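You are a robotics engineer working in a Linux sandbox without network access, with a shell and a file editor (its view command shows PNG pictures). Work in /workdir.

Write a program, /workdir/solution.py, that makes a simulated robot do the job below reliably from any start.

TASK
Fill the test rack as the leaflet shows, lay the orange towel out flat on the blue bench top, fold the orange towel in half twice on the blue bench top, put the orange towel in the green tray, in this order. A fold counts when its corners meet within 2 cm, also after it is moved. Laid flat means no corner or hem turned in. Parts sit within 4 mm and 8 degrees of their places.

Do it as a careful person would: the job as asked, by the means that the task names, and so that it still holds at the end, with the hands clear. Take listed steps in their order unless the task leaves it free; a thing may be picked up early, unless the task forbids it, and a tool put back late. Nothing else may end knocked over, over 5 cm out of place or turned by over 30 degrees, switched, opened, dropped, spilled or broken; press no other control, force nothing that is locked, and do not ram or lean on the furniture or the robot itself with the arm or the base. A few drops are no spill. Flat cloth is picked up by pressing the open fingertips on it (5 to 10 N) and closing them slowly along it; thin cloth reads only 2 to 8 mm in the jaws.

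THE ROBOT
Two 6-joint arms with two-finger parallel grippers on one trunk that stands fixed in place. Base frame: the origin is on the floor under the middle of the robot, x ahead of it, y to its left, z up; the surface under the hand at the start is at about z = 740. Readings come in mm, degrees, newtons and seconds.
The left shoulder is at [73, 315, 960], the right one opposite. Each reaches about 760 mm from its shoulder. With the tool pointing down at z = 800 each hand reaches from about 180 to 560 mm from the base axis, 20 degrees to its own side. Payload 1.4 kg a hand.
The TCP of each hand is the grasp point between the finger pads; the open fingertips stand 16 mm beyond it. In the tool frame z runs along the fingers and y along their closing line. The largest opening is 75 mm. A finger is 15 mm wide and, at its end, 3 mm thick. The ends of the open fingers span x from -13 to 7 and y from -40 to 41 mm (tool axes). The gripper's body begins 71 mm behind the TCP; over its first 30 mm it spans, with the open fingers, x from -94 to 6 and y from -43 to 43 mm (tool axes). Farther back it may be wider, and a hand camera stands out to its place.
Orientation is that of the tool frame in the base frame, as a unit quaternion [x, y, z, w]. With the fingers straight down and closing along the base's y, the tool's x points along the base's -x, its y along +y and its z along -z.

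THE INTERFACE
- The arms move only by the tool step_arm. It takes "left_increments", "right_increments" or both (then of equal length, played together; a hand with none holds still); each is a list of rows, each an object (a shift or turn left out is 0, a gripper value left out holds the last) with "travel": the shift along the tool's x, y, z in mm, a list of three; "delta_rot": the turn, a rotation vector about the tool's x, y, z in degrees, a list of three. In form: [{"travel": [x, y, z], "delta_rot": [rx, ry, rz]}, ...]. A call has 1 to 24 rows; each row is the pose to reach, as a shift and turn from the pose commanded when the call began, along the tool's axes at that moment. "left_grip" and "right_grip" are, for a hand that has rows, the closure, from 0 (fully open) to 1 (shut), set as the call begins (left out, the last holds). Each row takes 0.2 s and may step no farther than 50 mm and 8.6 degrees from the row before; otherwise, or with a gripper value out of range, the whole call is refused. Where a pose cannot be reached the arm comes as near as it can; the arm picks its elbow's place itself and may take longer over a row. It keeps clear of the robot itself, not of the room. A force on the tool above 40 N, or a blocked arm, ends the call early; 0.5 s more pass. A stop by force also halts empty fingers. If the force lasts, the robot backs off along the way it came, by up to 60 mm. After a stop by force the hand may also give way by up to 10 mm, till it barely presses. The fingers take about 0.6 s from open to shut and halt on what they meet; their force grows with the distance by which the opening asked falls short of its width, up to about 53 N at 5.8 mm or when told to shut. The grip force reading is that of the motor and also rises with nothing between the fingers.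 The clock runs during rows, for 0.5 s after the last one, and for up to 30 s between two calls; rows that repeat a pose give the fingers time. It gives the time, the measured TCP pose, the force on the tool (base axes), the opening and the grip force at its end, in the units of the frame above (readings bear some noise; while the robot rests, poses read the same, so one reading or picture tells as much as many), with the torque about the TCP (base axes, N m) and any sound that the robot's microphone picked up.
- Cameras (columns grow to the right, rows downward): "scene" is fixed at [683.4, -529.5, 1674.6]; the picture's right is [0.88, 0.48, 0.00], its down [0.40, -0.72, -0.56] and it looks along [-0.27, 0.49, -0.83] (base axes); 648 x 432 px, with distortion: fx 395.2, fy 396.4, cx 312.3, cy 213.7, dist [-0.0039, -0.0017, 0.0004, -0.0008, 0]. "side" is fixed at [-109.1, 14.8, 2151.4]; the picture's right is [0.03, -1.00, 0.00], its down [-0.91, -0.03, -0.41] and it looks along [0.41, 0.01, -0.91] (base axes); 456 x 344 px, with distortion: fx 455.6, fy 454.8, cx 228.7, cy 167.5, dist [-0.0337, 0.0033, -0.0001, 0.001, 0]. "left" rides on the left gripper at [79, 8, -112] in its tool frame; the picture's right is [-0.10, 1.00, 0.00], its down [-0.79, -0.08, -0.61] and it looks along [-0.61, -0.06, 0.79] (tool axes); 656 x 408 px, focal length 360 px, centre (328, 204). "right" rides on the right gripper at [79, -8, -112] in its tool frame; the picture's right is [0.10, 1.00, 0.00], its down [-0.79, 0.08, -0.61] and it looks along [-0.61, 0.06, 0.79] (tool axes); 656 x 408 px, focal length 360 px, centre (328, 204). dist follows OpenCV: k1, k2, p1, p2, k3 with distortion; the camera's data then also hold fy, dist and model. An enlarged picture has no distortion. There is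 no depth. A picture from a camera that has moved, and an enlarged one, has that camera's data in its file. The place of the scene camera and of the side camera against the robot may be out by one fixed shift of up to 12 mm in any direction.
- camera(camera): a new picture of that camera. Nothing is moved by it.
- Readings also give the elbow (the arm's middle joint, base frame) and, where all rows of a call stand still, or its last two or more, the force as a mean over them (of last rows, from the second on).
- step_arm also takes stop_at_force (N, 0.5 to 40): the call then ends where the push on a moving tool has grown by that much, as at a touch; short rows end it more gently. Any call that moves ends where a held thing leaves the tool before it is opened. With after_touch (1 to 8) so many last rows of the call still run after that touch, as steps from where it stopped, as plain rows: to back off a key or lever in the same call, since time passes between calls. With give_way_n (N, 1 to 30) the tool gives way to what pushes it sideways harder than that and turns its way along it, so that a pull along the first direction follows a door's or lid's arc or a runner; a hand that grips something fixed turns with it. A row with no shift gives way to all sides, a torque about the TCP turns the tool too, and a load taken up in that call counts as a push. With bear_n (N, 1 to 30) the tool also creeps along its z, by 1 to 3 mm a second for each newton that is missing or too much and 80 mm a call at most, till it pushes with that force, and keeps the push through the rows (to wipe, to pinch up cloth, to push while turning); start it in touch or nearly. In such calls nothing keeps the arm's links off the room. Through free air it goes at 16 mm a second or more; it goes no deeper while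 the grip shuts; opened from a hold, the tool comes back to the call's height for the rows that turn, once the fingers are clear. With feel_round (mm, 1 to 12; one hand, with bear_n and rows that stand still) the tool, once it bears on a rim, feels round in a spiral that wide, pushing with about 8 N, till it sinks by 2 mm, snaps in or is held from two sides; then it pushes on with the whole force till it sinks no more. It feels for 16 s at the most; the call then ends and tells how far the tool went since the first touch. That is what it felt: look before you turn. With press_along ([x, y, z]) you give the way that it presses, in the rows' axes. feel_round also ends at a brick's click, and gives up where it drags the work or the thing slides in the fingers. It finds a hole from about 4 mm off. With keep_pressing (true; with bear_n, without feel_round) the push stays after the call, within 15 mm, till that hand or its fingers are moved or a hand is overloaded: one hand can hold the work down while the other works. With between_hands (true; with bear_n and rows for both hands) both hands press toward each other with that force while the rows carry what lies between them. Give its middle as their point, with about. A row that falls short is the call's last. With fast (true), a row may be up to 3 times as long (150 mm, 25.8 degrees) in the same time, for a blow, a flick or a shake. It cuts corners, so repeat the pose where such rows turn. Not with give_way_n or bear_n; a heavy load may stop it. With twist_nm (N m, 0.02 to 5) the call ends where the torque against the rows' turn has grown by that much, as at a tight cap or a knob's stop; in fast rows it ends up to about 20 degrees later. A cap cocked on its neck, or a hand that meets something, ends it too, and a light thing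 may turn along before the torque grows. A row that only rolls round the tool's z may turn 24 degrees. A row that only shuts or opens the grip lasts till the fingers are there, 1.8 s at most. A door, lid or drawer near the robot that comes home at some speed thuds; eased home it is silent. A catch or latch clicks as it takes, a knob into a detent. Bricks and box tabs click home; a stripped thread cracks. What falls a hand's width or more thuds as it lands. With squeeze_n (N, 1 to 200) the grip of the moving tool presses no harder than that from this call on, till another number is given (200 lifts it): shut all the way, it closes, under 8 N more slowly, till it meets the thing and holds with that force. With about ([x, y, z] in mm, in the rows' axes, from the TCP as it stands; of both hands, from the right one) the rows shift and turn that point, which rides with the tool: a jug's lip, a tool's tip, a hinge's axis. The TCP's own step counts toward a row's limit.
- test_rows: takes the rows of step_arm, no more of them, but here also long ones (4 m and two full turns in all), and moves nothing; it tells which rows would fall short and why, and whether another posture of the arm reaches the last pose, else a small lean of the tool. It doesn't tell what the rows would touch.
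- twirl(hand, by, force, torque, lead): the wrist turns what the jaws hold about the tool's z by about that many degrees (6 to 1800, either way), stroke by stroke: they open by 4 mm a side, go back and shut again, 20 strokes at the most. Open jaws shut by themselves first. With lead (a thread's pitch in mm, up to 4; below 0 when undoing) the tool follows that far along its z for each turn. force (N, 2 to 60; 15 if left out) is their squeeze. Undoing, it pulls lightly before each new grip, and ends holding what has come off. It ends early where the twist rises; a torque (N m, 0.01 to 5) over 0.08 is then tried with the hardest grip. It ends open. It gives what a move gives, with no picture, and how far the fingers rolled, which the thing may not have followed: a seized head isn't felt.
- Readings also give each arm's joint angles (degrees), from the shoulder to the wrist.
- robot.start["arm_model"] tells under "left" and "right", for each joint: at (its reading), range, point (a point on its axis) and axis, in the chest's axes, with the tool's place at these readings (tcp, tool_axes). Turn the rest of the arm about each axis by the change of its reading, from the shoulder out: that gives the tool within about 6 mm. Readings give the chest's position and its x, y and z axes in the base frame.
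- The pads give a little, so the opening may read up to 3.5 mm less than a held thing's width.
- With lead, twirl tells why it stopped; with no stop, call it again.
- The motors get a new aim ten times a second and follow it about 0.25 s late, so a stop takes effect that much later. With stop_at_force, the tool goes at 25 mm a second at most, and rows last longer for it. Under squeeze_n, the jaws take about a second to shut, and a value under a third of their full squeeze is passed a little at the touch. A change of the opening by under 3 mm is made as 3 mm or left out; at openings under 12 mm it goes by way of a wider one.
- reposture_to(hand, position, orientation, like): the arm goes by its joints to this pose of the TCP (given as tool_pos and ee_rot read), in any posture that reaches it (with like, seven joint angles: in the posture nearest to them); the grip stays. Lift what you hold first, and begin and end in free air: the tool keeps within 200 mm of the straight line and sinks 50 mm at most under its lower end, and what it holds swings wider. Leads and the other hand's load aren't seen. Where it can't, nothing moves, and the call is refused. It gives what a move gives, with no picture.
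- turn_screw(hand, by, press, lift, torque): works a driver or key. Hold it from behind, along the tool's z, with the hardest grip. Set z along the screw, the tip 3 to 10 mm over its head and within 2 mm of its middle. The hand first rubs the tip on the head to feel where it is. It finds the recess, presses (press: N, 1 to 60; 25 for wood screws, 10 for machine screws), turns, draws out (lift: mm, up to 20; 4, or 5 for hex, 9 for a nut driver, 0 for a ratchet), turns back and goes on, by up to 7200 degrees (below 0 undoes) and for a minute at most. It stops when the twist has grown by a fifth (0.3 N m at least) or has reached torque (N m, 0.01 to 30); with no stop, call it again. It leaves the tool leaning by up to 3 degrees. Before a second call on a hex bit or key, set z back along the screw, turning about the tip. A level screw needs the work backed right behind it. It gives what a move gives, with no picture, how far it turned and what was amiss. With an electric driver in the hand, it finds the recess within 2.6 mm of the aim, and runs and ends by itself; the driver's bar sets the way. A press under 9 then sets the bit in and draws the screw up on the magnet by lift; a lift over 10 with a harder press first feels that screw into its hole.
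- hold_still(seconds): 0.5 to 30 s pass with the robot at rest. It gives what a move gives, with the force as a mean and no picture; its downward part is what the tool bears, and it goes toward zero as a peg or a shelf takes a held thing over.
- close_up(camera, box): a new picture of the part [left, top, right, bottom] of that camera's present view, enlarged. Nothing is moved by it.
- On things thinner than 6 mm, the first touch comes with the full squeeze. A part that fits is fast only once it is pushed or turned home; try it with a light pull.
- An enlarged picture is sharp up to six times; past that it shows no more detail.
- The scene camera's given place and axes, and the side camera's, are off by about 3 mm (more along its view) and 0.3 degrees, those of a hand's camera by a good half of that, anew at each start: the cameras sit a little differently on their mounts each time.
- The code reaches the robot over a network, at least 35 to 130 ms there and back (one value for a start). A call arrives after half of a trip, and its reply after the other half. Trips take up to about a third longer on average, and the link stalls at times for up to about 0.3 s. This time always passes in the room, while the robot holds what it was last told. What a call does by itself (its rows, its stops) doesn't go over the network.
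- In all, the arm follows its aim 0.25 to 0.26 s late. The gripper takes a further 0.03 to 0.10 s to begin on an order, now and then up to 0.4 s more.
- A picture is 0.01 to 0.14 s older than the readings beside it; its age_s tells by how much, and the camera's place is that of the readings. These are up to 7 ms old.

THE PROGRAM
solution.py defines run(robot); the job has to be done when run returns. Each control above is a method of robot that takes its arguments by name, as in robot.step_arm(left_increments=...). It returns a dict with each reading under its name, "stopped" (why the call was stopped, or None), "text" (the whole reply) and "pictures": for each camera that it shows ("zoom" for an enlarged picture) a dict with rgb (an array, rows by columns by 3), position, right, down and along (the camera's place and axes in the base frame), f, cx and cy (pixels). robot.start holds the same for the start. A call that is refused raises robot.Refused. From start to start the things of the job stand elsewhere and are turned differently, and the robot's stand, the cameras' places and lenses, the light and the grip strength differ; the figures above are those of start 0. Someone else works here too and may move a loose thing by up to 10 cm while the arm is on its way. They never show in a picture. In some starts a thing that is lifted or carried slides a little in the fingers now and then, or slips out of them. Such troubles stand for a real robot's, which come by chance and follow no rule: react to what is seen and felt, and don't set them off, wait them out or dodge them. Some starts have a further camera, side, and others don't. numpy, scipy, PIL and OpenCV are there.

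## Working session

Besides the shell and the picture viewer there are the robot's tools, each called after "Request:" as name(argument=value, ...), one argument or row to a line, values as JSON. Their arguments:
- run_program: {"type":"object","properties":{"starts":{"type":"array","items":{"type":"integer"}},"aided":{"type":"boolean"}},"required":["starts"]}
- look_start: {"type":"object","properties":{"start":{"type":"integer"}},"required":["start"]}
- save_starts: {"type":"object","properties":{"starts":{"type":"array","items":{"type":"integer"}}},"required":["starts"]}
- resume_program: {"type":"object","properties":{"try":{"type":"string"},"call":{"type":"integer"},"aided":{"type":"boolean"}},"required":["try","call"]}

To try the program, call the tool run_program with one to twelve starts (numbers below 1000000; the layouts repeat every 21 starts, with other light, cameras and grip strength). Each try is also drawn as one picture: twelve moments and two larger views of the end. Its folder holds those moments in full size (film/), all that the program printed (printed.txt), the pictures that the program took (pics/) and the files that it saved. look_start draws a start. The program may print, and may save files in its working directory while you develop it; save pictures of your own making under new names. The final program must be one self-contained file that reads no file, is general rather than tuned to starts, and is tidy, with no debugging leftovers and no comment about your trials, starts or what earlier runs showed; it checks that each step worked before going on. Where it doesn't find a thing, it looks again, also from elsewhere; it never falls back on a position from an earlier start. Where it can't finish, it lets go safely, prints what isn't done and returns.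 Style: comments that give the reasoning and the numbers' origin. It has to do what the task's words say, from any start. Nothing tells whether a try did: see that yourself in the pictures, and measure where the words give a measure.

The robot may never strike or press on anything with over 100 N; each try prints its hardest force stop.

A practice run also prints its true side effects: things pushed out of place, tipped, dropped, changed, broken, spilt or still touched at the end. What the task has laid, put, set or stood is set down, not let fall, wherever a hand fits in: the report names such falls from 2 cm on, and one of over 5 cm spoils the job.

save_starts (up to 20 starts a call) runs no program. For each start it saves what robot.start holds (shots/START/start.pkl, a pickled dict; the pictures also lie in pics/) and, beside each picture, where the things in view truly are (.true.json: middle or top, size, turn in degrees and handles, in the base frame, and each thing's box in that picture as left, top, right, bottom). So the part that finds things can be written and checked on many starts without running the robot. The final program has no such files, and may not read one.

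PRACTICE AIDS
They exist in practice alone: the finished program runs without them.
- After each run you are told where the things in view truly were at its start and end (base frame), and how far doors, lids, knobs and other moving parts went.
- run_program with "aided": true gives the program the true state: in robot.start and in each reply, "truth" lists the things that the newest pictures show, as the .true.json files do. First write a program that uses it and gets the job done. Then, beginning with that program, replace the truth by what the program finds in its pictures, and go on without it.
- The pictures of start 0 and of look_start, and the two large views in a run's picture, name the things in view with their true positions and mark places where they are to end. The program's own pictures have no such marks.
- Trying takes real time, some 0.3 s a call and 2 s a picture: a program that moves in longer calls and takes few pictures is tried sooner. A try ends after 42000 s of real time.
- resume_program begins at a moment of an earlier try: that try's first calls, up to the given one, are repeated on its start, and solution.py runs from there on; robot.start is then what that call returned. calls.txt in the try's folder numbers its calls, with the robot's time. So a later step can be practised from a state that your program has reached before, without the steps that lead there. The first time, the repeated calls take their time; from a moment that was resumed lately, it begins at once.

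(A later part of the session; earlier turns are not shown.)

```bash
cd /workdir; wc -l src/*.py exp/*.py; cat build.sh; cat src/00_head.py src/20_motion.py
```

```text
   171 src/00_head.py
   257 src/10_vision.py
   284 src/20_motion.py
    66 src/30_calibrate.py
   149 src/40_items.py
   349 src/50_bench.py
   280 src/60_rack.py
   339 src/70_cloth.py
    88 src/80_towel.py
   103 src/85_fold.py
     6 src/90_run.py
    75 exp/base.py
    85 exp/dev.py
    41 exp/e1.py
    21 exp/e2.py
    54 exp/e3.py
    17 exp/e4.py
    58 exp/rackfit.py
    11 exp/t1.py
   100 exp/t2.py
   111 exp/t3.py
    71 exp/t4.py
    46 exp/tw.py
  2782 total
#!/bin/bash
# build.sh [exp files...] : dev build; build.sh final : final program
cd /workdir
if [ "$1" = final ]; then cat src/*.py | grep -v '# DEV$' > solution.py
else (cat src/*.py | sed 's/^def run(robot)/def main(robot)/'; cat exp/dev.py "$@") > solution.py; fi
python3 -m py_compile solution.py && wc -l solution.py
"""Fill the test rack, spread the towel, fold it twice and put it in the tray.

Lengths are in mm, angles in degrees, forces in N.  A pose is (position,
rotation matrix) in the base frame.
"""
import contextlib
import copy
import functools
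import itertools

import cv2
import numpy as np
from scipy import ndimage
from scipy.optimize import least_squares
from scipy.spatial.transform import Rotation

BENCH_Z = 740.0                     # height of the bench top, from the brief
SIDE = {"left": 1, "right": -1}
OTHER = {"left": "right", "right": "left"}
UP = np.array([0.0, 0.0, 1.0])
DOWN = np.diag([-1.0, 1.0, -1.0])   # fingers down, camera on the robot's side


class Trouble(Exception):
    """A step did not work; the text says what was seen or felt."""


# ---------------------------------------------------------------- geometry

def rot_x(angle):
    c, s = np.cos(np.radians(angle)), np.sin(np.radians(angle))
    return np.array([[1, 0, 0], [0, c, -s], [0, s, c]])


def rot_y(angle):
    c, s = np.cos(np.radians(angle)), np.sin(np.radians(angle))
    return np.array([[c, 0, s], [0, 1, 0], [-s, 0, c]])


def rot_z(angle):
    c, s = np.cos(np.radians(angle)), np.sin(np.radians(angle))
    return np.array([[c, -s, 0], [s, c, 0], [0, 0, 1]])


def turn(vector):
    """The matrix of a rotation vector."""
    return cv2.Rodrigues(np.radians(np.asarray(vector, float)))[0]


def turn_of(matrix):
    """The rotation vector of a matrix."""
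    return Rotation.from_matrix(matrix).as_rotvec(degrees=True)


def norm(vectors):
    return np.linalg.norm(vectors, axis=-1)


def unit(vectors):
    vectors = np.asarray(vectors, float)
    return vectors / np.maximum(norm(vectors), 1e-9)[..., None]


def heading(vector):
    return np.degrees(np.arctan2(vector[1], vector[0]))


def wrap(angle, period=360.0):
    return (angle + period / 2) % period - period / 2


def at_height(point, z):
    return np.array([point[0], point[1], z], float)


def flat(points, z=BENCH_Z):
    """Points of a level plane from their x and y."""
    points = np.asarray(points, float)[..., :2]
    return np.concatenate([points, np.full(points.shape[:-1] + (1,), z)], -1)


def placed(pose, points):
    """Points given in the frame of a pose, in the base frame."""
    return pose[0] + np.asarray(points, float) @ pose[1].T


def compose(outer, inner):
    return placed(outer, inner[0]), outer[1] @ inner[1]


def inverse(pose):
    return -pose[1].T @ pose[0], pose[1].T


def nudged(pose, change):
    """A pose shifted by change[:3] and turned about its origin by change[3:]."""
    return pose[0] + change[:3], turn(change[3:]) @ pose[1]


def shifted(pose, shift):
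    return pose[0] + shift, pose[1]


def blend(first, second, part):
    return (first[0] + part * (second[0] - first[0]),
            turn(part * turn_of(second[1] @ first[1].T)) @ first[1])


def tool_axes(yaw, lean=0.0):
    """Tool axes with a level closing line; the camera looks towards `yaw`,
    and the fingers lean that way by `lean`."""
    return rot_z(yaw) @ rot_y(-lean) @ DOWN


# -------------------------------------------------------------- kinematics
# Link lengths and joint ranges are those of robot.start["arm_model"].  The six
# angles are counted alike for both arms: swing, shoulder, elbow, wrist pitch,
# wrist side tilt, roll.

UPPER_ARM = 264.0
FOREARM = np.array([245.0, 0.0, 60.0])
WRIST = 74.0
HAND = np.array([44.0, 0.0, 166.3])     # wrist centre to TCP, tool axes
# The ranges, less a margin for the joints' offsets and lag; the elbow also
# keeps off its stretched position at 14 degrees, where it is hard to control.
JOINT_LOW = np.array([-130, -70, 34, -83, -75, -112.0])
JOINT_HIGH = np.array([130, 112, 168, 83, 75, 112.0])


def shoulder(hand):
    return np.array([60.0, 300.0 * SIDE[hand], 960.0])


def chain(hand, q):
    """Shoulder, elbow, wrist pitch axis and wrist centre, and the tool's axes."""
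    axes = rot_z(q[0])
    points = [shoulder(hand) + 20 * axes[:, 0]]
    for angle, link in ((q[1], UPPER_ARM * UP), (q[2] - 90, FOREARM), (q[3] - 90, -WRIST * UP)):
        axes = axes @ rot_y(angle)
        points.append(points[-1] + axes @ link)
    return points, axes @ rot_x(q[4]) @ rot_z(q[5]) @ DOWN


def forward(hand, q):
    points, axes = chain(hand, q)
    return points[-1] + axes @ HAND, axes


def joints_for(hand, pose):
    """Joint angles for a pose, elbow up; a pose too far away gives a
    stretched elbow, which within_range refuses."""
    wrist = pose[0] - pose[1] @ HAND - shoulder(hand)
    swing = heading(wrist)
    m = rot_z(-swing) @ pose[1] @ DOWN
    pitch = np.degrees(np.arctan2(m[0, 2], m[2, 2]))
    tilt = np.degrees(np.arcsin(np.clip(-m[1, 2], -1, 1)))
    roll = np.degrees(np.arctan2(m[1, 0], m[1, 1]))
    out, _, up = [norm(wrist[:2]) - 20, 0, wrist[2]] + WRIST * rot_y(pitch)[:, 2]
    fore = norm(FOREARM)
    cosine = (out ** 2 + up ** 2 - UPPER_ARM ** 2 - fore ** 2) / (2 * UPPER_ARM * fore)
    bend = np.arccos(np.clip(cosine, -1, 1))
    lift = np.degrees(np.arctan2(out, up)
                      - np.arctan2(fore * np.sin(bend), UPPER_ARM + fore * np.cos(bend)))
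    elbow = np.degrees(bend + np.arctan2(FOREARM[2], FOREARM[0]))
    return np.array([swing, lift, elbow, pitch + 180 - lift - elbow, tilt, roll])


def within_range(q, margin=0.0):
    return bool(np.all(q > JOINT_LOW + margin) and np.all(q < JOINT_HIGH - margin))


# ------------------------------------------------------------------ motion

MAX_OPENING = 75.0
ROW_TRAVEL, ROW_TURN = 48.0, 8.3    # just inside the limits of a row
# Friction keeps each joint behind its command by about this much (command
# minus reading); the figures are brought up to date after each free move.
FRICTION_LAG = np.array([0.4, 1.1, 0.7, 0.55, 0.6, 0.7])
# The expected size of an arm's errors: an offset for each joint (the brief's
# 2 to 6 degrees lie in the wrist), the shift and the turn of its camera on the
# mount, and the shift of the TCP in a middle posture ("some millimetres").
ARM_ERRORS = np.array([0.5, 0.7, 0.7, 3, 2.5, 3] + [1.5, 1.2, 2.5] + [0.2] * 3 + [4] * 3)
MIDDLE_POSTURE = np.array([0, 20, 100, 60, 0, 0.0])


def line(start, end, step=40.0):
    """Poses along a straight line, at most `step` apart."""
    count = int(max(norm(end[0] - start[0]) / step,
                    norm(turn_of(end[1] @ start[1].T)) / (step / 6), 1) + 0.999)
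    return [blend(start, end, (k + 1) / count) for k in range(count)]


def swing(hand, start, end):
    """Poses between two others by way of the joints, which keeps them within
    reach; the height changes evenly."""
    first, last = joints_for(hand, start), joints_for(hand, end)
    count = int(max(norm(end[0] - start[0]) / 40, abs(last - first).max() / 7, 1) + 0.999)
    poses = []
    for part in np.arange(1, count + 1) / count:
        point, axes = forward(hand, first + part * (last - first))
        poses.append((at_height(point, start[0][2] + part * (end[0][2] - start[0][2])), axes))
    return poses


def eased(path):
    """The path with its last step slowed.  A sudden stop throws the soft
    joints on by a few millimetres, and friction holds them there."""
    return path[:-1] + [blend(path[-2], path[-1], part) for part in (0.5, 0.8, 0.95, 1, 1)]


class Arm:
    """What an arm was told, what it reads, and how far its readings are out.

    `aim` is the pose last commanded, in the robot's own terms.  `goal` and
    `pose` are where the hand should be and is, in the room.
    """

    def __init__(self, hand, start):
        self.hand = hand
        self.set_errors(np.zeros(len(ARM_ERRORS)))
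        self.lag = np.array([-FRICTION_LAG, 0 * FRICTION_LAG, FRICTION_LAG])
        self.way = np.zeros(6, int)     # how each joint last turned: -1, 0 or 1
        self.held = None                # an item, with its pose in the tool frame
        self.astray = False             # whether the robot has changed the aim by itself
        self.take(start)
        self.target = self.read
        self.aim = forward(hand, self.read)
        self.view = Picture(hand, start["pictures"][hand])      # stands for any whole picture
        self.mount = compose(inverse(self.aim), self.view.read_pose)
        hide_hand(self.view, self)

    def take(self, reply):
        axes = Rotation.from_quat(reply[f"{self.hand}_ee_rot"]).as_matrix()
        self.read = joints_for(self.hand, (np.array(reply[f"{self.hand}_tool_pos"]), axes))
        self.width = reply[f"{self.hand}_grip_width"]
        self.force = np.array(reply[f"{self.hand}_ft_force"])

    def set_errors(self, errors):
        self.errors = errors
        self.shift = (errors[12:] + forward(self.hand, MIDDLE_POSTURE)[0]
                      - forward(self.hand, MIDDLE_POSTURE + errors[:6])[0])

    def true_pose(self, read):
        return shifted(forward(self.hand, read + self.errors[:6]), self.shift)

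    def reading_for(self, pose):
        return joints_for(self.hand, shifted(pose, -self.shift)) - self.errors[:6]

    def reading_at(self, picture):
        return joints_for(self.hand, compose(picture.read_pose, inverse(self.mount)))

    @property
    def true_mount(self):
        return nudged(self.mount, self.errors[6:12])

    @property
    def pose(self):
        return self.true_pose(self.read)

    @property
    def goal(self):
        return self.true_pose(self.target)

    def reaches(self, pose, margin=0.0):
        return within_range(self.reading_for(pose), margin)

    def lead(self, target):
        """The aim that brings the joints to `target`: each is led by its lag."""
        moving = abs(target - self.target) > 0.03
        self.way = np.where(moving, np.sign(target - self.target), self.way).astype(int)
        self.target = target
        return forward(self.hand, target + self.lag[self.way + 1, range(6)])

    def rebase(self):
        """Count the next move from where the joints are, not where they should be."""
        self.target, self.way = self.read, 0 * self.way

    def learn_lag(self, before):
        """A joint that has just turned freely shows its lag in that direction."""
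        lag = joints_for(self.hand, self.aim) - self.read
        for joint in np.nonzero((self.read - before) * self.way > 0.25)[0]:
            if abs(lag[joint]) < 2 * FRICTION_LAG[joint] + 0.3:
                known = self.lag[self.way[joint] + 1]
                known[joint] += 0.35 * (lag[joint] - known[joint])


class Rig:
    """The robot's controls in terms of true poses."""

    def __init__(self, robot):
        self.robot = robot
        self.arms = {hand: Arm(hand, robot.start) for hand in SIDE}
        self.fixed = {name: Picture(name, data) for name, data in robot.start["pictures"].items()
                      if name not in SIDE}
        self.fixed_errors = {name: np.zeros(6) for name in self.fixed}
        self.reply = robot.start

    def order(self, control, **arguments):
        try:
            self.reply = control(**arguments)
        except self.robot.Refused as refusal:
            raise Trouble(f"a move was refused: {refusal}") from refusal
        for arm in self.arms.values():
            arm.take(self.reply)

    def jump(self, hand, pose):
        """Go to a pose by the joints.  This also makes the aim known again
        after a call that has changed it by itself."""
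        arm = self.arms[hand]
        arm.rebase()
        aim = arm.lead(arm.reading_for(pose))
        q, side = joints_for(hand, aim).tolist(), SIDE[hand]
        self.order(self.robot.reposture_to, hand=hand, position=aim[0].tolist(),
                   orientation=Rotation.from_matrix(aim[1]).as_quat().tolist(),
                   like=[-side * q[0], q[1], 0, q[2], q[3], 90 + side * q[4], side * q[5]])
        arm.aim, arm.astray = aim, False

    def play(self, paths, free=True, **options):
        """Take the hands along their lists of poses, all in the same time.
        `free` says that they touch nothing on the way."""
        count = max(len(path) for path in paths.values())
        arms = [self.arms[hand] for hand in paths]
        rows = [[arm.aim for arm in arms]]
        for k in range(count):
            aims = [arm.lead(arm.reading_for(path[min(k, len(path) - 1)]))
                    for arm, path in zip(arms, paths.values())]
            pairs = list(zip(rows[-1], aims))
            parts = int(max(max(norm(b[0] - a[0]) / ROW_TRAVEL,
                                norm(turn_of(b[1] @ a[1].T)) / ROW_TURN) for a, b in pairs)) + 1
            rows += [[blend(a, b, (n + 1) / parts) for a, b in pairs] for n in range(parts)]
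        before = [arm.read for arm in arms]
        for first in range(1, len(rows), 24):
            self.send(arms, rows[first:first + 24], options)
        if free:
            for arm, read in zip(arms, before):
                arm.learn_lag(read)

    def send(self, arms, rows, options):
        increments = {}
        for arm, aims in zip(arms, zip(*rows)):
            steps = [compose(inverse(arm.aim), aim) for aim in aims]
            increments[f"{arm.hand}_increments"] = [
                {"travel": shift.tolist(), "delta_rot": turn_of(axes).tolist()} for shift, axes in steps]
            arm.aim = aims[-1]
        self.order(self.robot.step_arm, **increments, **options)
        if self.reply["stopped"] or "out of reach" in self.reply["text"]:
            for arm in arms:
                arm.astray = True
            # A row that falls only a little short does no harm.
            if self.reply["stopped"] or any(abs(joints_for(arm.hand, arm.aim) - arm.read).max() > 8 for arm in arms):
                for arm in arms:
                    arm.target, arm.aim = arm.read, forward(arm.hand, arm.read)
                raise Trouble(f"a move ended early: {self.reply['stopped'] or 'out of reach'}")

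    def move(self, hand, *poses, step=40.0, **options):
        """Go through the poses along straight lines."""
        path = [self.arms[hand].goal]
        for pose in poses:
            path += line(path[-1], pose, step)
        self.play({hand: eased(path)[1:]}, **options)

    def grip(self, hands, opening, rows=1, **options):
        grips = {f"{hand}_grip": 1 - opening / MAX_OPENING for hand in hands}
        self.play({hand: [self.arms[hand].goal] * rows for hand in hands}, False, **grips, **options)

    def place_picture(self, picture):
        if picture.camera in SIDE:
            arm = self.arms[picture.camera]
            picture.pose = compose(arm.true_pose(arm.reading_at(picture)), arm.true_mount)
            if not picture.hidden.any():
                hide_hand(picture, arm)
        else:
            picture.pose = nudged(picture.read_pose, self.fixed_errors[picture.camera])
        return picture

    def look(self, camera, points=None):
        """A new picture with its camera's true pose, enlarged to the given
        points if they fill only a part of it."""
        if points is not None:
            if camera in SIDE:
                arm = self.arms[camera]
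                whole, arm.view.pose = arm.view, compose(arm.pose, arm.true_mount)
            else:
                whole = self.place_picture(self.fixed[camera])
            pixels = whole.project(points)
            size = np.maximum(np.ptp(pixels, axis=0), whole.size / 6)
            size = whole.size * min((size / whole.size).max(), 1)
            corner = np.clip((pixels.min(0) + pixels.max(0) - size) / 2, 0, whole.size - size)
            if size[0] < 0.9 * whole.size[0]:
                reply = self.robot.close_up(camera=camera, box=[int(v) for v in (*corner, *(corner + size))])
                return self.place_picture(Picture(camera, reply["pictures"]["zoom"]))
        return self.place_picture(Picture(camera, self.robot.camera(camera=camera)["pictures"][camera]))


# --------------------------------------------------------------- clearance

# The robot's own parts, as far as test_rows keeps the hands off them.
CHEST = np.array([[-75, -445, 815], [160, 445, 860]])   # the plate that carries the arms
SHOULDER_RADIUS, SHOULDER_TOP = 70.0, 1040.0


def finger_points(opening, side):
    """Points all over a finger, in the tool frame.  It is a wedge that grows
    from the tip, as given in the brief, to the gripper's body."""
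    return np.array([(x, side * (opening / 2 + thick * (3 + 26 * part)), 16 - 87 * part)
                     for part in np.linspace(0, 1, 9)
                     for x in np.linspace(-13 - 81 * part, 7, 3 + int(8 * part))
                     for thick in (0, 1)])


@functools.cache
def hand_points(opening):
    """Points all over a hand: the fingers, the body, the camera on its stalk."""
    body = [(x, y, z) for x in (-94, -60, -25, 6) for y in (-43, 0, 43) for z in (-71, -120, -170)]
    camera = [(x, y, z) for x in (35, 62, 96) for y in (-24, 24) for z in (-95, -130)]
    return np.concatenate([finger_points(opening, -1), finger_points(opening, 1), body, camera])


def hide_hand(picture, arm):
    """Mark where a hand's camera sees its own fingers and their rail."""
    rail = [(x, y, z) for x in (-94, 10) for y in (-62, 62) for z in (-58, -110)]
    for points in (finger_points(arm.width, -1), finger_points(arm.width, 1), rail):
        picture.hide(points, 0.9, arm.true_mount)


def box_distance(points, box):
    return norm(np.maximum(np.maximum(box[0] - points, points - box[1]), 0))


def column_distance(points, radius, top, square=False):
    """Distance to an upright column whose axis passes through the origin."""
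    beside = np.maximum(abs(points[:, :2]) - radius, 0) if square else points[:, :2]
    beside = np.maximum(norm(beside) - (0 if square else radius), 0)
    return np.hypot(beside, np.maximum(points[:, 2] - top, 0))


def body_distance(hand, points):
    return np.minimum(box_distance(points, CHEST), column_distance(
        points - flat(shoulder(hand), 0), SHOULDER_RADIUS, SHOULDER_TOP))


def arm_balls(hand, pose):
    """Middles and radii of balls that cover an arm and its hand."""
    joints = np.array(chain(hand, joints_for(hand, pose))[0])
    links = np.concatenate([np.linspace(a, b, count) for a, b, count in zip(joints, joints[1:], (4, 6, 3))])
    hand = np.array([(0, 0, 0, 20), (-20, 0, -40, 42), (-25, 0, -95, 55), (-62, 0, -95, 55), (79, 0, -112, 28)])
    return np.concatenate([links, placed(pose, hand[:, :3])]), np.append(np.full(len(links), 48), hand[:, 3])


def arms_apart(poses):
    """The gap between the arms when the hands have these poses."""
    (left, left_radii), (right, right_radii) = (arm_balls(hand, poses[hand]) for hand in SIDE)
    return (norm(left[:, None] - right) - left_radii[:, None] - right_radii).min()
```

```bash
cd /workdir; cat src/70_cloth.py src/80_towel.py
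```

```text
# ---------------------------------------------------------- seeing the towel

TOWEL = np.array([275.0, 395.0])    # its sides and its thickness, measured in pictures
LAYER = 5.0
FINE = 2.0
PLAN = grid((120, 960), (-640, 860), FINE)


def fine_cell_of(points):
    index = np.rint((points - PLAN[0, 0]) / FINE).astype(int)
    return tuple(np.clip(index, 0, np.array(PLAN.shape[:2]) - 1).T)


class Outline:
    """The towel as seen from above: what a picture shows orange and none
    shows bare, on a map at the height z."""

    def __init__(self, bench, z=BENCH_Z + LAYER / 2):
        self.bench, self.z = bench, z
        self.orange, self.bare, self.lines = np.zeros((3,) + PLAN.shape[:2], bool)
        self.on_top = ndimage.binary_erosion(bench.top)[cell_of(PLAN)]
        self.cells = self.border = np.zeros((0, 2))
        self.sure = np.zeros(0, bool)   # which points of the border have bare ground beside them

    def add(self, picture, in_the_open=False):
        """Take in a picture.  `in_the_open` says that nothing stands between
        its camera and the towel, so that shadows count as bare too."""
        note("outline")  # DEV
        points = flat(PLAN, self.z)
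        pixels, seen = picture.project(points), picture.sees(points)
        orange = seen & (sample(picture.colours["orange"], pixels) > 0.5)
        self.orange |= orange
        # A hem that lies on the cloth is 8 to 15 % darker than its surroundings, the weave 3 % at most.
        light = cv2.GaussianBlur(np.log(sample(picture.smooth[..., 0], pixels) + 4), (0, 0), 0.8)
        darker = cv2.morphologyEx(light, cv2.MORPH_BLACKHAT, cv2.getStructuringElement(cv2.MORPH_ELLIPSE, (9, 9)))
        self.lines |= (darker > 0.06) & ndimage.binary_erosion(ndimage.binary_closing(orange, iterations=2), iterations=3)
        bare = ~orange if in_the_open else sample(picture.colours["bench"] + picture.colours["green"], pixels) > 0.5
        self.bare |= seen & bare
        mask = ndimage.binary_closing(self.orange & ~self.bare & self.on_top, iterations=2)
        mask = ndimage.binary_fill_holes(largest_patch(ndimage.binary_opening(mask)))
        if mask.sum() > 100:
            border = max(cv2.findContours(np.uint8(mask), cv2.RETR_EXTERNAL, cv2.CHAIN_APPROX_NONE)[0], key=len)
            border = tuple(border[:, 0, ::-1].T)
            self.cells, self.border = PLAN[mask], PLAN[border]
            disc = np.float32(norm(grid((-30, 31), (-30, 31), FINE)) <= 30)
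            self.covered = cv2.filter2D(np.float32(mask), -1, disc / disc.sum())[border]
            self.sure = ndimage.binary_dilation((self.bare | ~self.on_top) & ~mask, iterations=6)[border]
        return self

    def tips(self):
        """The points at which the outline comes to a tip, the sharpest first.
        At a true corner a quarter of the ground within 30 mm is covered."""
        covered = np.where(self.sure, self.covered, 1)
        return [self.border[k] for k in np.argsort(covered) if covered[k] < 0.4
                and k == np.where(norm(self.border - self.border[k]) < 25, covered, 1).argmin()]

    def tip(self, near):
        """The tip nearest a point, and the direction of its bisector into the towel."""
        tip = min(self.tips(), key=lambda tip: norm(tip - near), default=None)
        if tip is None or norm(tip - near) > 110:
            raise Trouble("the towel's corner is not where it was")
        inward = unit(self.cells[norm(self.cells - tip) < 45].mean(0) - tip)
        close = self.border[norm(self.border - tip) < 10]
        return close[close @ inward < (close @ inward).min() + FINE].mean(0), inward

    def hem_share(self, start, end, slack):
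        """On what share of the way from one point to another a hem shows.  It
        may be bowed, and pass the second point by `slack`."""
        edges = self.lines.copy()
        edges[fine_cell_of(self.border)] = True
        edges = ndimage.binary_dilation(edges, iterations=2)
        along, across = np.linspace(0.08, 0.8, 50)[:, None], unit(end - start)[::-1] * [1, -1]
        return max(edges[fine_cell_of(start + along * (end - start + miss * across)
                                      + 4 * along * (1 - along) * bow * across)].mean()
                   for miss in np.arange(-slack, slack + 1, 5) for bow in range(-24, 25, 4))

    def rectangle(self):
        """The pose of the smallest rectangle round it, with y along the longer
        side and pointing left, and the rectangle's sides."""
        middle, sides, yaw = cv2.minAreaRect(np.float32(self.border))
        yaw = wrap(yaw + (90 if sides[0] > sides[1] else 0), 180)
        return (flat(middle), rot_z(yaw)), np.sort(sides) + FINE / 2


def see_towel(bench, hands, z=BENCH_Z + LAYER / 2):
    """The towel's outline, from the fixed cameras and from as many views of
    these hands as it takes to have seen all of it from near, with bare ground
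    all round it, except where the other hand holds it."""
    rig, outline, close = bench.rig, Outline(bench, z), np.zeros(PLAN.shape[:2], bool)
    for camera in rig.fixed:
        outline.add(rig.look(camera))
    used = {hand: np.zeros(len(viewpoints(hand)[0])) for hand in hands}
    searched = flat(CELLS[::12, ::12][bench.top[::12, ::12]])
    for _ in range(5):
        if len(outline.border):
            wanted = ~outline.sure | ~close[fine_cell_of(outline.border)]
            for hand in set(SIDE) - set(hands):
                wanted &= norm(outline.border - rig.arms[hand].goal[0][:2]) > 150
            if wanted.mean() < 0.08:
                break
            points, weights = flat(outline.border[::8]), np.where(wanted[::8], 1, 0.1)
        else:
            points, weights = searched, np.ones(len(searched))
        scores = {hand: bench.views(hand, points, 560, 45) @ weights / (1 + used[hand]) / (
            1 + norm(viewpoints(hand)[0] - rig.arms[hand].goal[0]) / 2000) for hand in hands}
        for hand in sorted(hands, key=lambda hand: -scores[hand].max()):
            best = bench.go_to_view(hand, scores[hand])
            if best is not None:
                used[hand] += norm(viewpoints(hand)[0] - viewpoints(hand)[0][best]) < 100
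                picture = rig.look(hand)
                outline.add(picture)
                close |= picture.sees(flat(PLAN))
                break
    if not len(outline.border):
        raise Trouble("the towel is not to be seen")
    bench.towel[:] = False
    bench.towel[cell_of(outline.cells)] = True
    return outline


# -------------------------------------------------------- handling the towel

PRESS = 7.5         # the middle of the brief's 5 to 10 N
FINGER_END = np.array([2.0, 0, 16])


def touching(spot, axes):
    """The pose at which the fingertips are at a spot."""
    return spot - axes @ FINGER_END, axes


def fingertips_of(pose):
    return placed(pose, FINGER_END)


def give(hand, pose, force):
    """How far the soft arm must be sent past a contact to press with a force.
    It yields 1 mm for each newton at 325 mm from its shoulder."""
    return force * max(norm(pose[0][:2] - shoulder(hand)[:2]) / 325, 0.9) ** 2


def yaw_of(pose):
    return heading(np.cross(pose[1][:, 1], UP))


def leaning(bench, hand, pose):
    """The pose, leaned along the arm (or, failing that, also turned in line with it)
    by as little as brings it within reach and keeps the hand's body off the leaflet."""
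    spot = fingertips_of(pose)
    out, gap = unit(flat(spot - shoulder(hand), 0)), min(12, bench.leaflet_distance(spot) - 15)
    for turned in np.linspace(0, wrap(heading(out) - yaw_of(pose)), 21):
        for lean in sorted(range(-30, 91, 2), key=abs):
            leaned = touching(spot, turn(lean * np.cross(out, UP)) @ rot_z(turned) @ pose[1])
            if (bench.rig.arms[hand].reaches(leaned, 1)
                    and bench.leaflet_distance(placed(leaned, hand_points(0))).min() > gap):
                return leaned
    raise Trouble(f"the {hand} hand can't reach {spot.round()}")


def carry(bench, *stations, step=40.0, **options):
    """Take one hand, or both in step, through stations: poses by hand."""
    last = {hand: bench.rig.arms[hand].goal for hand in stations[0]}
    paths = {hand: [pose] for hand, pose in last.items()}
    for station in stations:
        count = max(len(line(last[hand], station[hand], step)) for hand in last)
        for hand, path in paths.items():
            path += [leaning(bench, hand, blend(last[hand], station[hand], (k + 1) / count)) for k in range(count)]
        last = station
    bench.rig.play({hand: eased(path)[1:] for hand, path in paths.items()}, **options)


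def plan_touch(bench, hand, spot, yaw, opening):
    """The pose with both fingertips on a spot whose yaw is nearest the one
    wanted, and which leans least; None if there is none."""
    arm = bench.rig.arms[hand]
    choices = itertools.product(yaw + np.arange(-180, 180, 10), (0, 8, 16, 24, 32, 40, -10))
    out = heading(spot - shoulder(hand))
    for turned, lean in sorted(choices, key=lambda c: abs(wrap(c[0] - yaw)) + abs(c[1])
                               + 0.05 * abs(wrap(c[0] - out))):
        pose = touching(spot, tool_axes(turned, lean))
        ends = shifted(pose, -give(hand, pose, PRESS) * UP), look_from(pose)
        if all(arm.reaches(end, 2) for end in ends) and min(
                bench.room(hand, pose, opening), bench.room(hand, ends[1])) > 5:
            return pose
    return None


def look_from(pose):
    """From here the camera sees 50 mm all round the spot, past the open fingers."""
    return shifted(pose, -100 * pose[1][:, 2])


def press(bench, poses, force, **options):
    """Bring the fingertips down on their spots.  Where they meet something
    much sooner or later than expected, the aim is set right."""
    rig, depths = bench.rig, {hand: give(hand, pose, force) for hand, pose in poses.items()}
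    carry(bench, {hand: shifted(pose, 20 * UP) for hand, pose in poses.items()},
          {hand: shifted(pose, -depths[hand] * UP) for hand, pose in poses.items()}, step=15, free=False, **options)
    for _ in range(2):
        past = {hand: rig.arms[hand].pose[0][2] - rig.arms[hand].goal[0][2] for hand in poses}
        errors = {hand: past[hand] - np.clip(past[hand], depths[hand], 1.4 * depths[hand]) for hand in poses}
        say("  press", [(hand, round(float(past[hand]), 1), round(depths[hand]), rig.arms[hand].force) for hand in poses])  # DEV
        if all(abs(errors[hand]) < 0.25 * depths[hand] for hand in poses):
            break
        carry(bench, {hand: shifted(rig.arms[hand].goal, errors[hand] * UP) for hand in poses}, free=False)


def pinch(bench, poses, opening, force=PRESS):
    """Press the fingertips on the towel and close them; returns the hands that caught it."""
    rig = bench.rig
    press(bench, poses, force, **{f"{hand}_grip": 1 - opening / MAX_OPENING for hand in poses})
    rig.grip(poses, 0, 6, squeeze_n=45)
    say("  closed", [(hand, rig.arms[hand].width, rig.reply[hand + "_gripper_force"]) for hand in poses])  # DEV
    missed = [hand for hand in poses if not holds_cloth(rig.arms[hand])]
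    if missed:
        rig.grip(missed, opening)
    for _ in range(2):
        with contextlib.suppress(Trouble):      # the robot stops if the cloth slips out
            carry(bench, {hand: shifted(pose, 15 * UP) for hand, pose in poses.items()}, step=15, free=False)
            break
    return [hand for hand in poses if hand not in missed and holds_cloth(rig.arms[hand])]


def holds_cloth(arm):
    return 1.7 < arm.width < 30     # the brief: cloth reads 2 mm or more


def check_pinch(rig, hands):
    for hand in hands:
        if not holds_cloth(rig.arms[hand]):
            raise Trouble(f"the {hand} hand does not hold the towel")


def pinch_corner(bench, hand, outline, near, turned=0):
    """Pinch the towel's corner that lies near a point.  Closing across the
    bisector folds the tip into the jaws, so that no flap hangs beside them."""
    rig, arm = bench.rig, bench.rig.arms[hand]
    for inset, opening in ((34, 56), (42, 56), (42, 72)):
        for looks in range(4):
            near, inward = outline.tip(near)
            pose = plan_touch(bench, hand, flat(near + inset * inward, BENCH_Z + LAYER), heading(inward) + turned, opening)
            if pose is None:
                raise Trouble(f"the {hand} hand can't get at the towel's corner")
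            if looks and norm(look_from(pose)[0] - arm.goal[0]) < 40 and norm(turn_of(pose[1] @ arm.goal[1].T)) < 45:
                break
            bench.travel(hand, look_from(pose), MAX_OPENING)
            outline = Outline(bench).add(rig.look(hand), in_the_open=True)
        note("pinch", hand=hand, tip=near, inward=inward, pose=pose, opening=opening)  # DEV
        own = norm(np.array(tw()["own_corners"])[:, :2] - near)  # DEV
        caught = pinch(bench, {hand: pose}, opening)
        say("pinch", hand, "corner", own.argmin(), round(own.min()), "inset", inset, "open", opening, "in", round(heading(inward)), "yaw", round(yaw_of(pose)), "lean", round(np.degrees(np.arccos(min(1, -pose[1][2, 2])))), "w", arm.width, bool(caught))  # DEV
        if caught:
            return
    raise Trouble(f"the {hand} hand does not catch the towel's corner")


def tighten(bench, longest):
    """Move the hands apart until the cloth between them holds them back;
    returns the gap between their fingertips."""
    arms = bench.rig.arms
    while True:
        sent, gap = (np.subtract(*(fingertips_of(getattr(arm, name)) for arm in arms.values())) for name in ("goal", "pose"))
        say("  tighten", round(norm(sent)), round(norm(gap)))  # DEV
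        if norm(sent) - norm(gap) > 14 or norm(gap) > longest:
            return norm(gap)
        carry(bench, {hand: shifted(arm.goal, 12 * SIDE[hand] * unit(sent)) for hand, arm in arms.items()}, free=False)
        check_pinch(bench.rig, SIDE)


def behind(pose, way, back, height):
    """The pose moved back against the way, with its fingertips at a height."""
    return touching(flat(fingertips_of(pose) - back * way, BENCH_Z + height), pose[1])


def hang(bench, ends, way, length, run, step=40.0):
    """Lift the towel, which reaches `length` below the hands, clear of the
    bench, at the place from where it will be drawn along `way` to the `ends`."""
    start = {hand: behind(pose, way, run, length + 30) for hand, pose in ends.items()}
    risen = {hand: blend(bench.rig.arms[hand].goal, pose, 0.3) for hand, pose in start.items()}
    carry(bench, {hand: behind(pose, way, 0, length) for hand, pose in risen.items()}, start, step=step, free=False)
    check_pinch(bench.rig, ends)


def tilted(pose, way, angle):
    """The pose with the hand tipped towards the way, about its fingertips."""
    return touching(fingertips_of(pose), turn(angle * np.cross(UP, way)) @ pose[1])


def draw_out(bench, ends, way, length, run, tilt=0.0):
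    """Lower the hanging towel and draw it along `way`, so that it trails behind
    the hands.  They sink slowly at first: slack would let the hem turn under.
    Meanwhile they tip over by `tilt`."""
    def station(pose, part):
        low = fingertips_of(pose)[2] - BENCH_Z
        pose = behind(pose, way, (run - 30) * (1 - part), length - (length - low) * part * (0.35 + 0.65 * part))
        return tilted(pose, way, tilt * min(1.25 * part, 1))

    snap("hang")  # DEV
    parts = np.linspace(0, 1, int(np.hypot(run, length) / 22))
    carry(bench, *({hand: station(pose, part) for hand, pose in ends.items()} for part in parts), step=30, free=False)
    check_pinch(bench.rig, ends)
    snap("laid")  # DEV


def let_go(bench, hands, opening=MAX_OPENING):
    """Open the jaws and draw the fingers back along themselves."""
    rig = bench.rig
    rig.grip(hands, opening, 2, squeeze_n=200)
    back = {hand: shifted(rig.arms[hand].goal, -45 * rig.arms[hand].goal[1][:, 2]) for hand in hands}
    carry(bench, back, {hand: shifted(pose, 50 * UP) for hand, pose in back.items()}, step=25, free=False)


def put_down(bench, place):
    """After trouble: lay down what the hands still hold, about the work place, and park them."""
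    rig = bench.rig
    for hand, arm in rig.arms.items():
        if arm.astray:
            with contextlib.suppress(Trouble):
                rig.jump(hand, shifted(arm.pose, 10 * UP))
    ends = {}
    for hand, arm in rig.arms.items():
        if holds_cloth(arm):
            spot = fingertips_of(arm.goal)
            if spot[2] > BENCH_Z + 60:
                spot = np.clip(spot, place - [60, 170, 0], place + [80, 250, 0])
            ends[hand] = held_at(spot, 30, yaw_of(arm.goal))
    if ends:
        with contextlib.suppress(Trouble):
            carry(bench, {hand: (at_height(pose[0], rig.arms[hand].goal[0][2]), pose[1]) for hand, pose in ends.items()},
                  ends, step=30, free=False)
    for hand, arm in rig.arms.items():
        with contextlib.suppress(Trouble):
            rig.grip([hand], MAX_OPENING, 2, squeeze_n=200)
            carry(bench, {hand: (at_height(arm.goal[0], max(arm.goal[0][2], BENCH_Z + 130)), arm.goal[1])}, free=False)
    for hand in SIDE:
        with contextlib.suppress(Trouble):
            bench.travel(hand, PARKED[hand])




# ---------------------------------------------------------- spreading it out

X, Y = np.eye(3)[:2]


def work_place(bench):
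    """The middle of a free patch of the bench that both hands reach well."""
    points = flat(CELLS, BENCH_Z + 10)
    free = np.min([CELL * ndimage.distance_transform_edt(bench.top) + 25, bench.leaflet_distance(points),
                   box_distance(points, bench.tray), box_distance(placed(inverse(bench.rack), points), RACK_BOX) - 10], 0)
    free = ndimage.minimum_filter(free, np.int32(TOWEL / CELL) + 1)
    reach = np.max([norm(CELLS + TOWEL / 2 * [1, SIDE[hand]] - shoulder(hand)[:2]) for hand in SIDE], 0)
    score = np.minimum(free, 50) - 0.1 * reach - np.maximum(reach - 635, 0)     # 635 takes 36 degrees of lean
    score[CELLS[..., 0] - TOWEL[0] / 2 < CHEST[1, 0] + 95] = -np.inf            # room for the hands' cameras
    return flat(CELLS.reshape(-1, 2)[score.argmax()])


def held_at(point, height, yaw):
    return touching(flat(point, BENCH_Z + height), tool_axes(yaw))


def abreast(middle, gap, height, yaw):
    """Poses of both hands beside a point; the yaw is that of the right one."""
    return {hand: held_at(middle + side * gap / 2 * Y, height, -side * yaw) for hand, side in SIDE.items()}


def open_up(bench, place, outline, keeper):
    """Take hold of the two corners of a long side; one hand keeps what it takes first.

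    Hung by any point, its lowest point is a corner.  Stretched between that
    point and that corner, it hangs in two flaps that end in the corners next to it."""
    arms, taker, side = bench.rig.arms, OTHER[keeper], SIDE[keeper]
    bench.park(taker)
    tips = outline.tips()[:4]
    if not tips:
        raise Trouble("no corner of the towel shows")
    pinch_corner(bench, keeper, outline, min(tips, key=lambda tip: tip[0] - side * tip[1]))
    # The lowest corner comes down as far over as a hand that high can reach: 590 mm.
    x, length, run = place[0] - 20, norm(TOWEL) - 35, 340
    over = min(np.sqrt(590 ** 2 - (x - shoulder(keeper)[0]) ** 2) - shoulder("left")[1], 190 - side * place[1])
    ends = {keeper: held_at([x, side * (run - over)], 170, -30 * side)}
    hang(bench, ends, side * Y, length, run)
    draw_out(bench, ends, side * Y, length, run)
    outline = see_towel(bench, [taker])
    pinch_corner(bench, taker, outline, outline.border[norm(outline.border - ends[keeper][0][:2]).argmax()])
    gap = norm(fingertips_of(arms[keeper].goal) - fingertips_of(arms[taker].goal))
    middle = place + [TOWEL[0] / 2 - 20, 35, 0]
    hang(bench, abreast(middle, gap - 40, 25, 60), X, 225, 260)
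    gap = tighten(bench, norm(TOWEL) - 55)
    draw_out(bench, abreast(middle, gap, 25, 60), X, 225, 260)
    let_go(bench, [taker])
    # Only the upper flap's corner will do; the upper flap would hang over the other's hem.
    outline, held = see_towel(bench, [taker]), fingertips_of(arms[keeper].pose)[:2]
    tips = [tip for tip in outline.tips() if tip[0] < held[0] - 70 and abs(norm(tip - held) - TOWEL[1] + 50) < 70]
    shares = [outline.hem_share(tip, held, 50) for tip in tips]
    say("tips", [(np.int32(tip).tolist(), round(norm(tip - held)), round(float(outline.hem_share(tip, held, 50)), 2)) for tip in outline.tips()])  # DEV
    if max(shares, default=0) < 0.75:
        raise Trouble("no long hem of the towel lies open")
    pinch_corner(bench, taker, outline, tips[np.argmax(shares)])


def lay_flat(bench, place, way):
    """Lay the towel by the corners of a long side, which end up ahead on the
    way.  Let go 40 mm up, they open out as they sink; lower, their pleats stay."""
    middle, length, yaw = place + (TOWEL[0] / 2 - 35) * way, TOWEL[0] - 25, -45 * way[0]
    hang(bench, abreast(middle, TOWEL[1] - 115, 40, yaw), way, length, length + 40)
    gap = tighten(bench, TOWEL[1] - 20)
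    say("lay", round(gap))  # DEV
    draw_out(bench, abreast(middle, gap + 4, 40, yaw), way, length, length + 40)
    let_go(bench, list(SIDE), 60)


def open_hem(outline, last_way):
    """The left and right corner of the best long hem that lies open across the
    robot's front, and the way from the towel to it; None if there is none."""
    best = np.inf, None
    for right, left in itertools.permutations(outline.tips()[:6], 2):
        short = TOWEL[1] - norm(left - right)
        if left[1] - right[1] > 250 and -25 < short < 30 and outline.hem_share(left, right, 0) > 0.85:
            way = X * np.sign((left + right)[0] / 2 - outline.cells[:, 0].mean())
            creases = sum((norm(PLAN[outline.lines] - corner) < 70).sum() for corner in (left, right))
            cost = abs(short) + 0.1 * creases + 15 * (way @ last_way > 0)
            say("  hem", left, right, round(short), creases, round(cost))  # DEV
            if cost < best[0]:
                best = cost, ({"left": left, "right": right}, way)
    return best[1]
```

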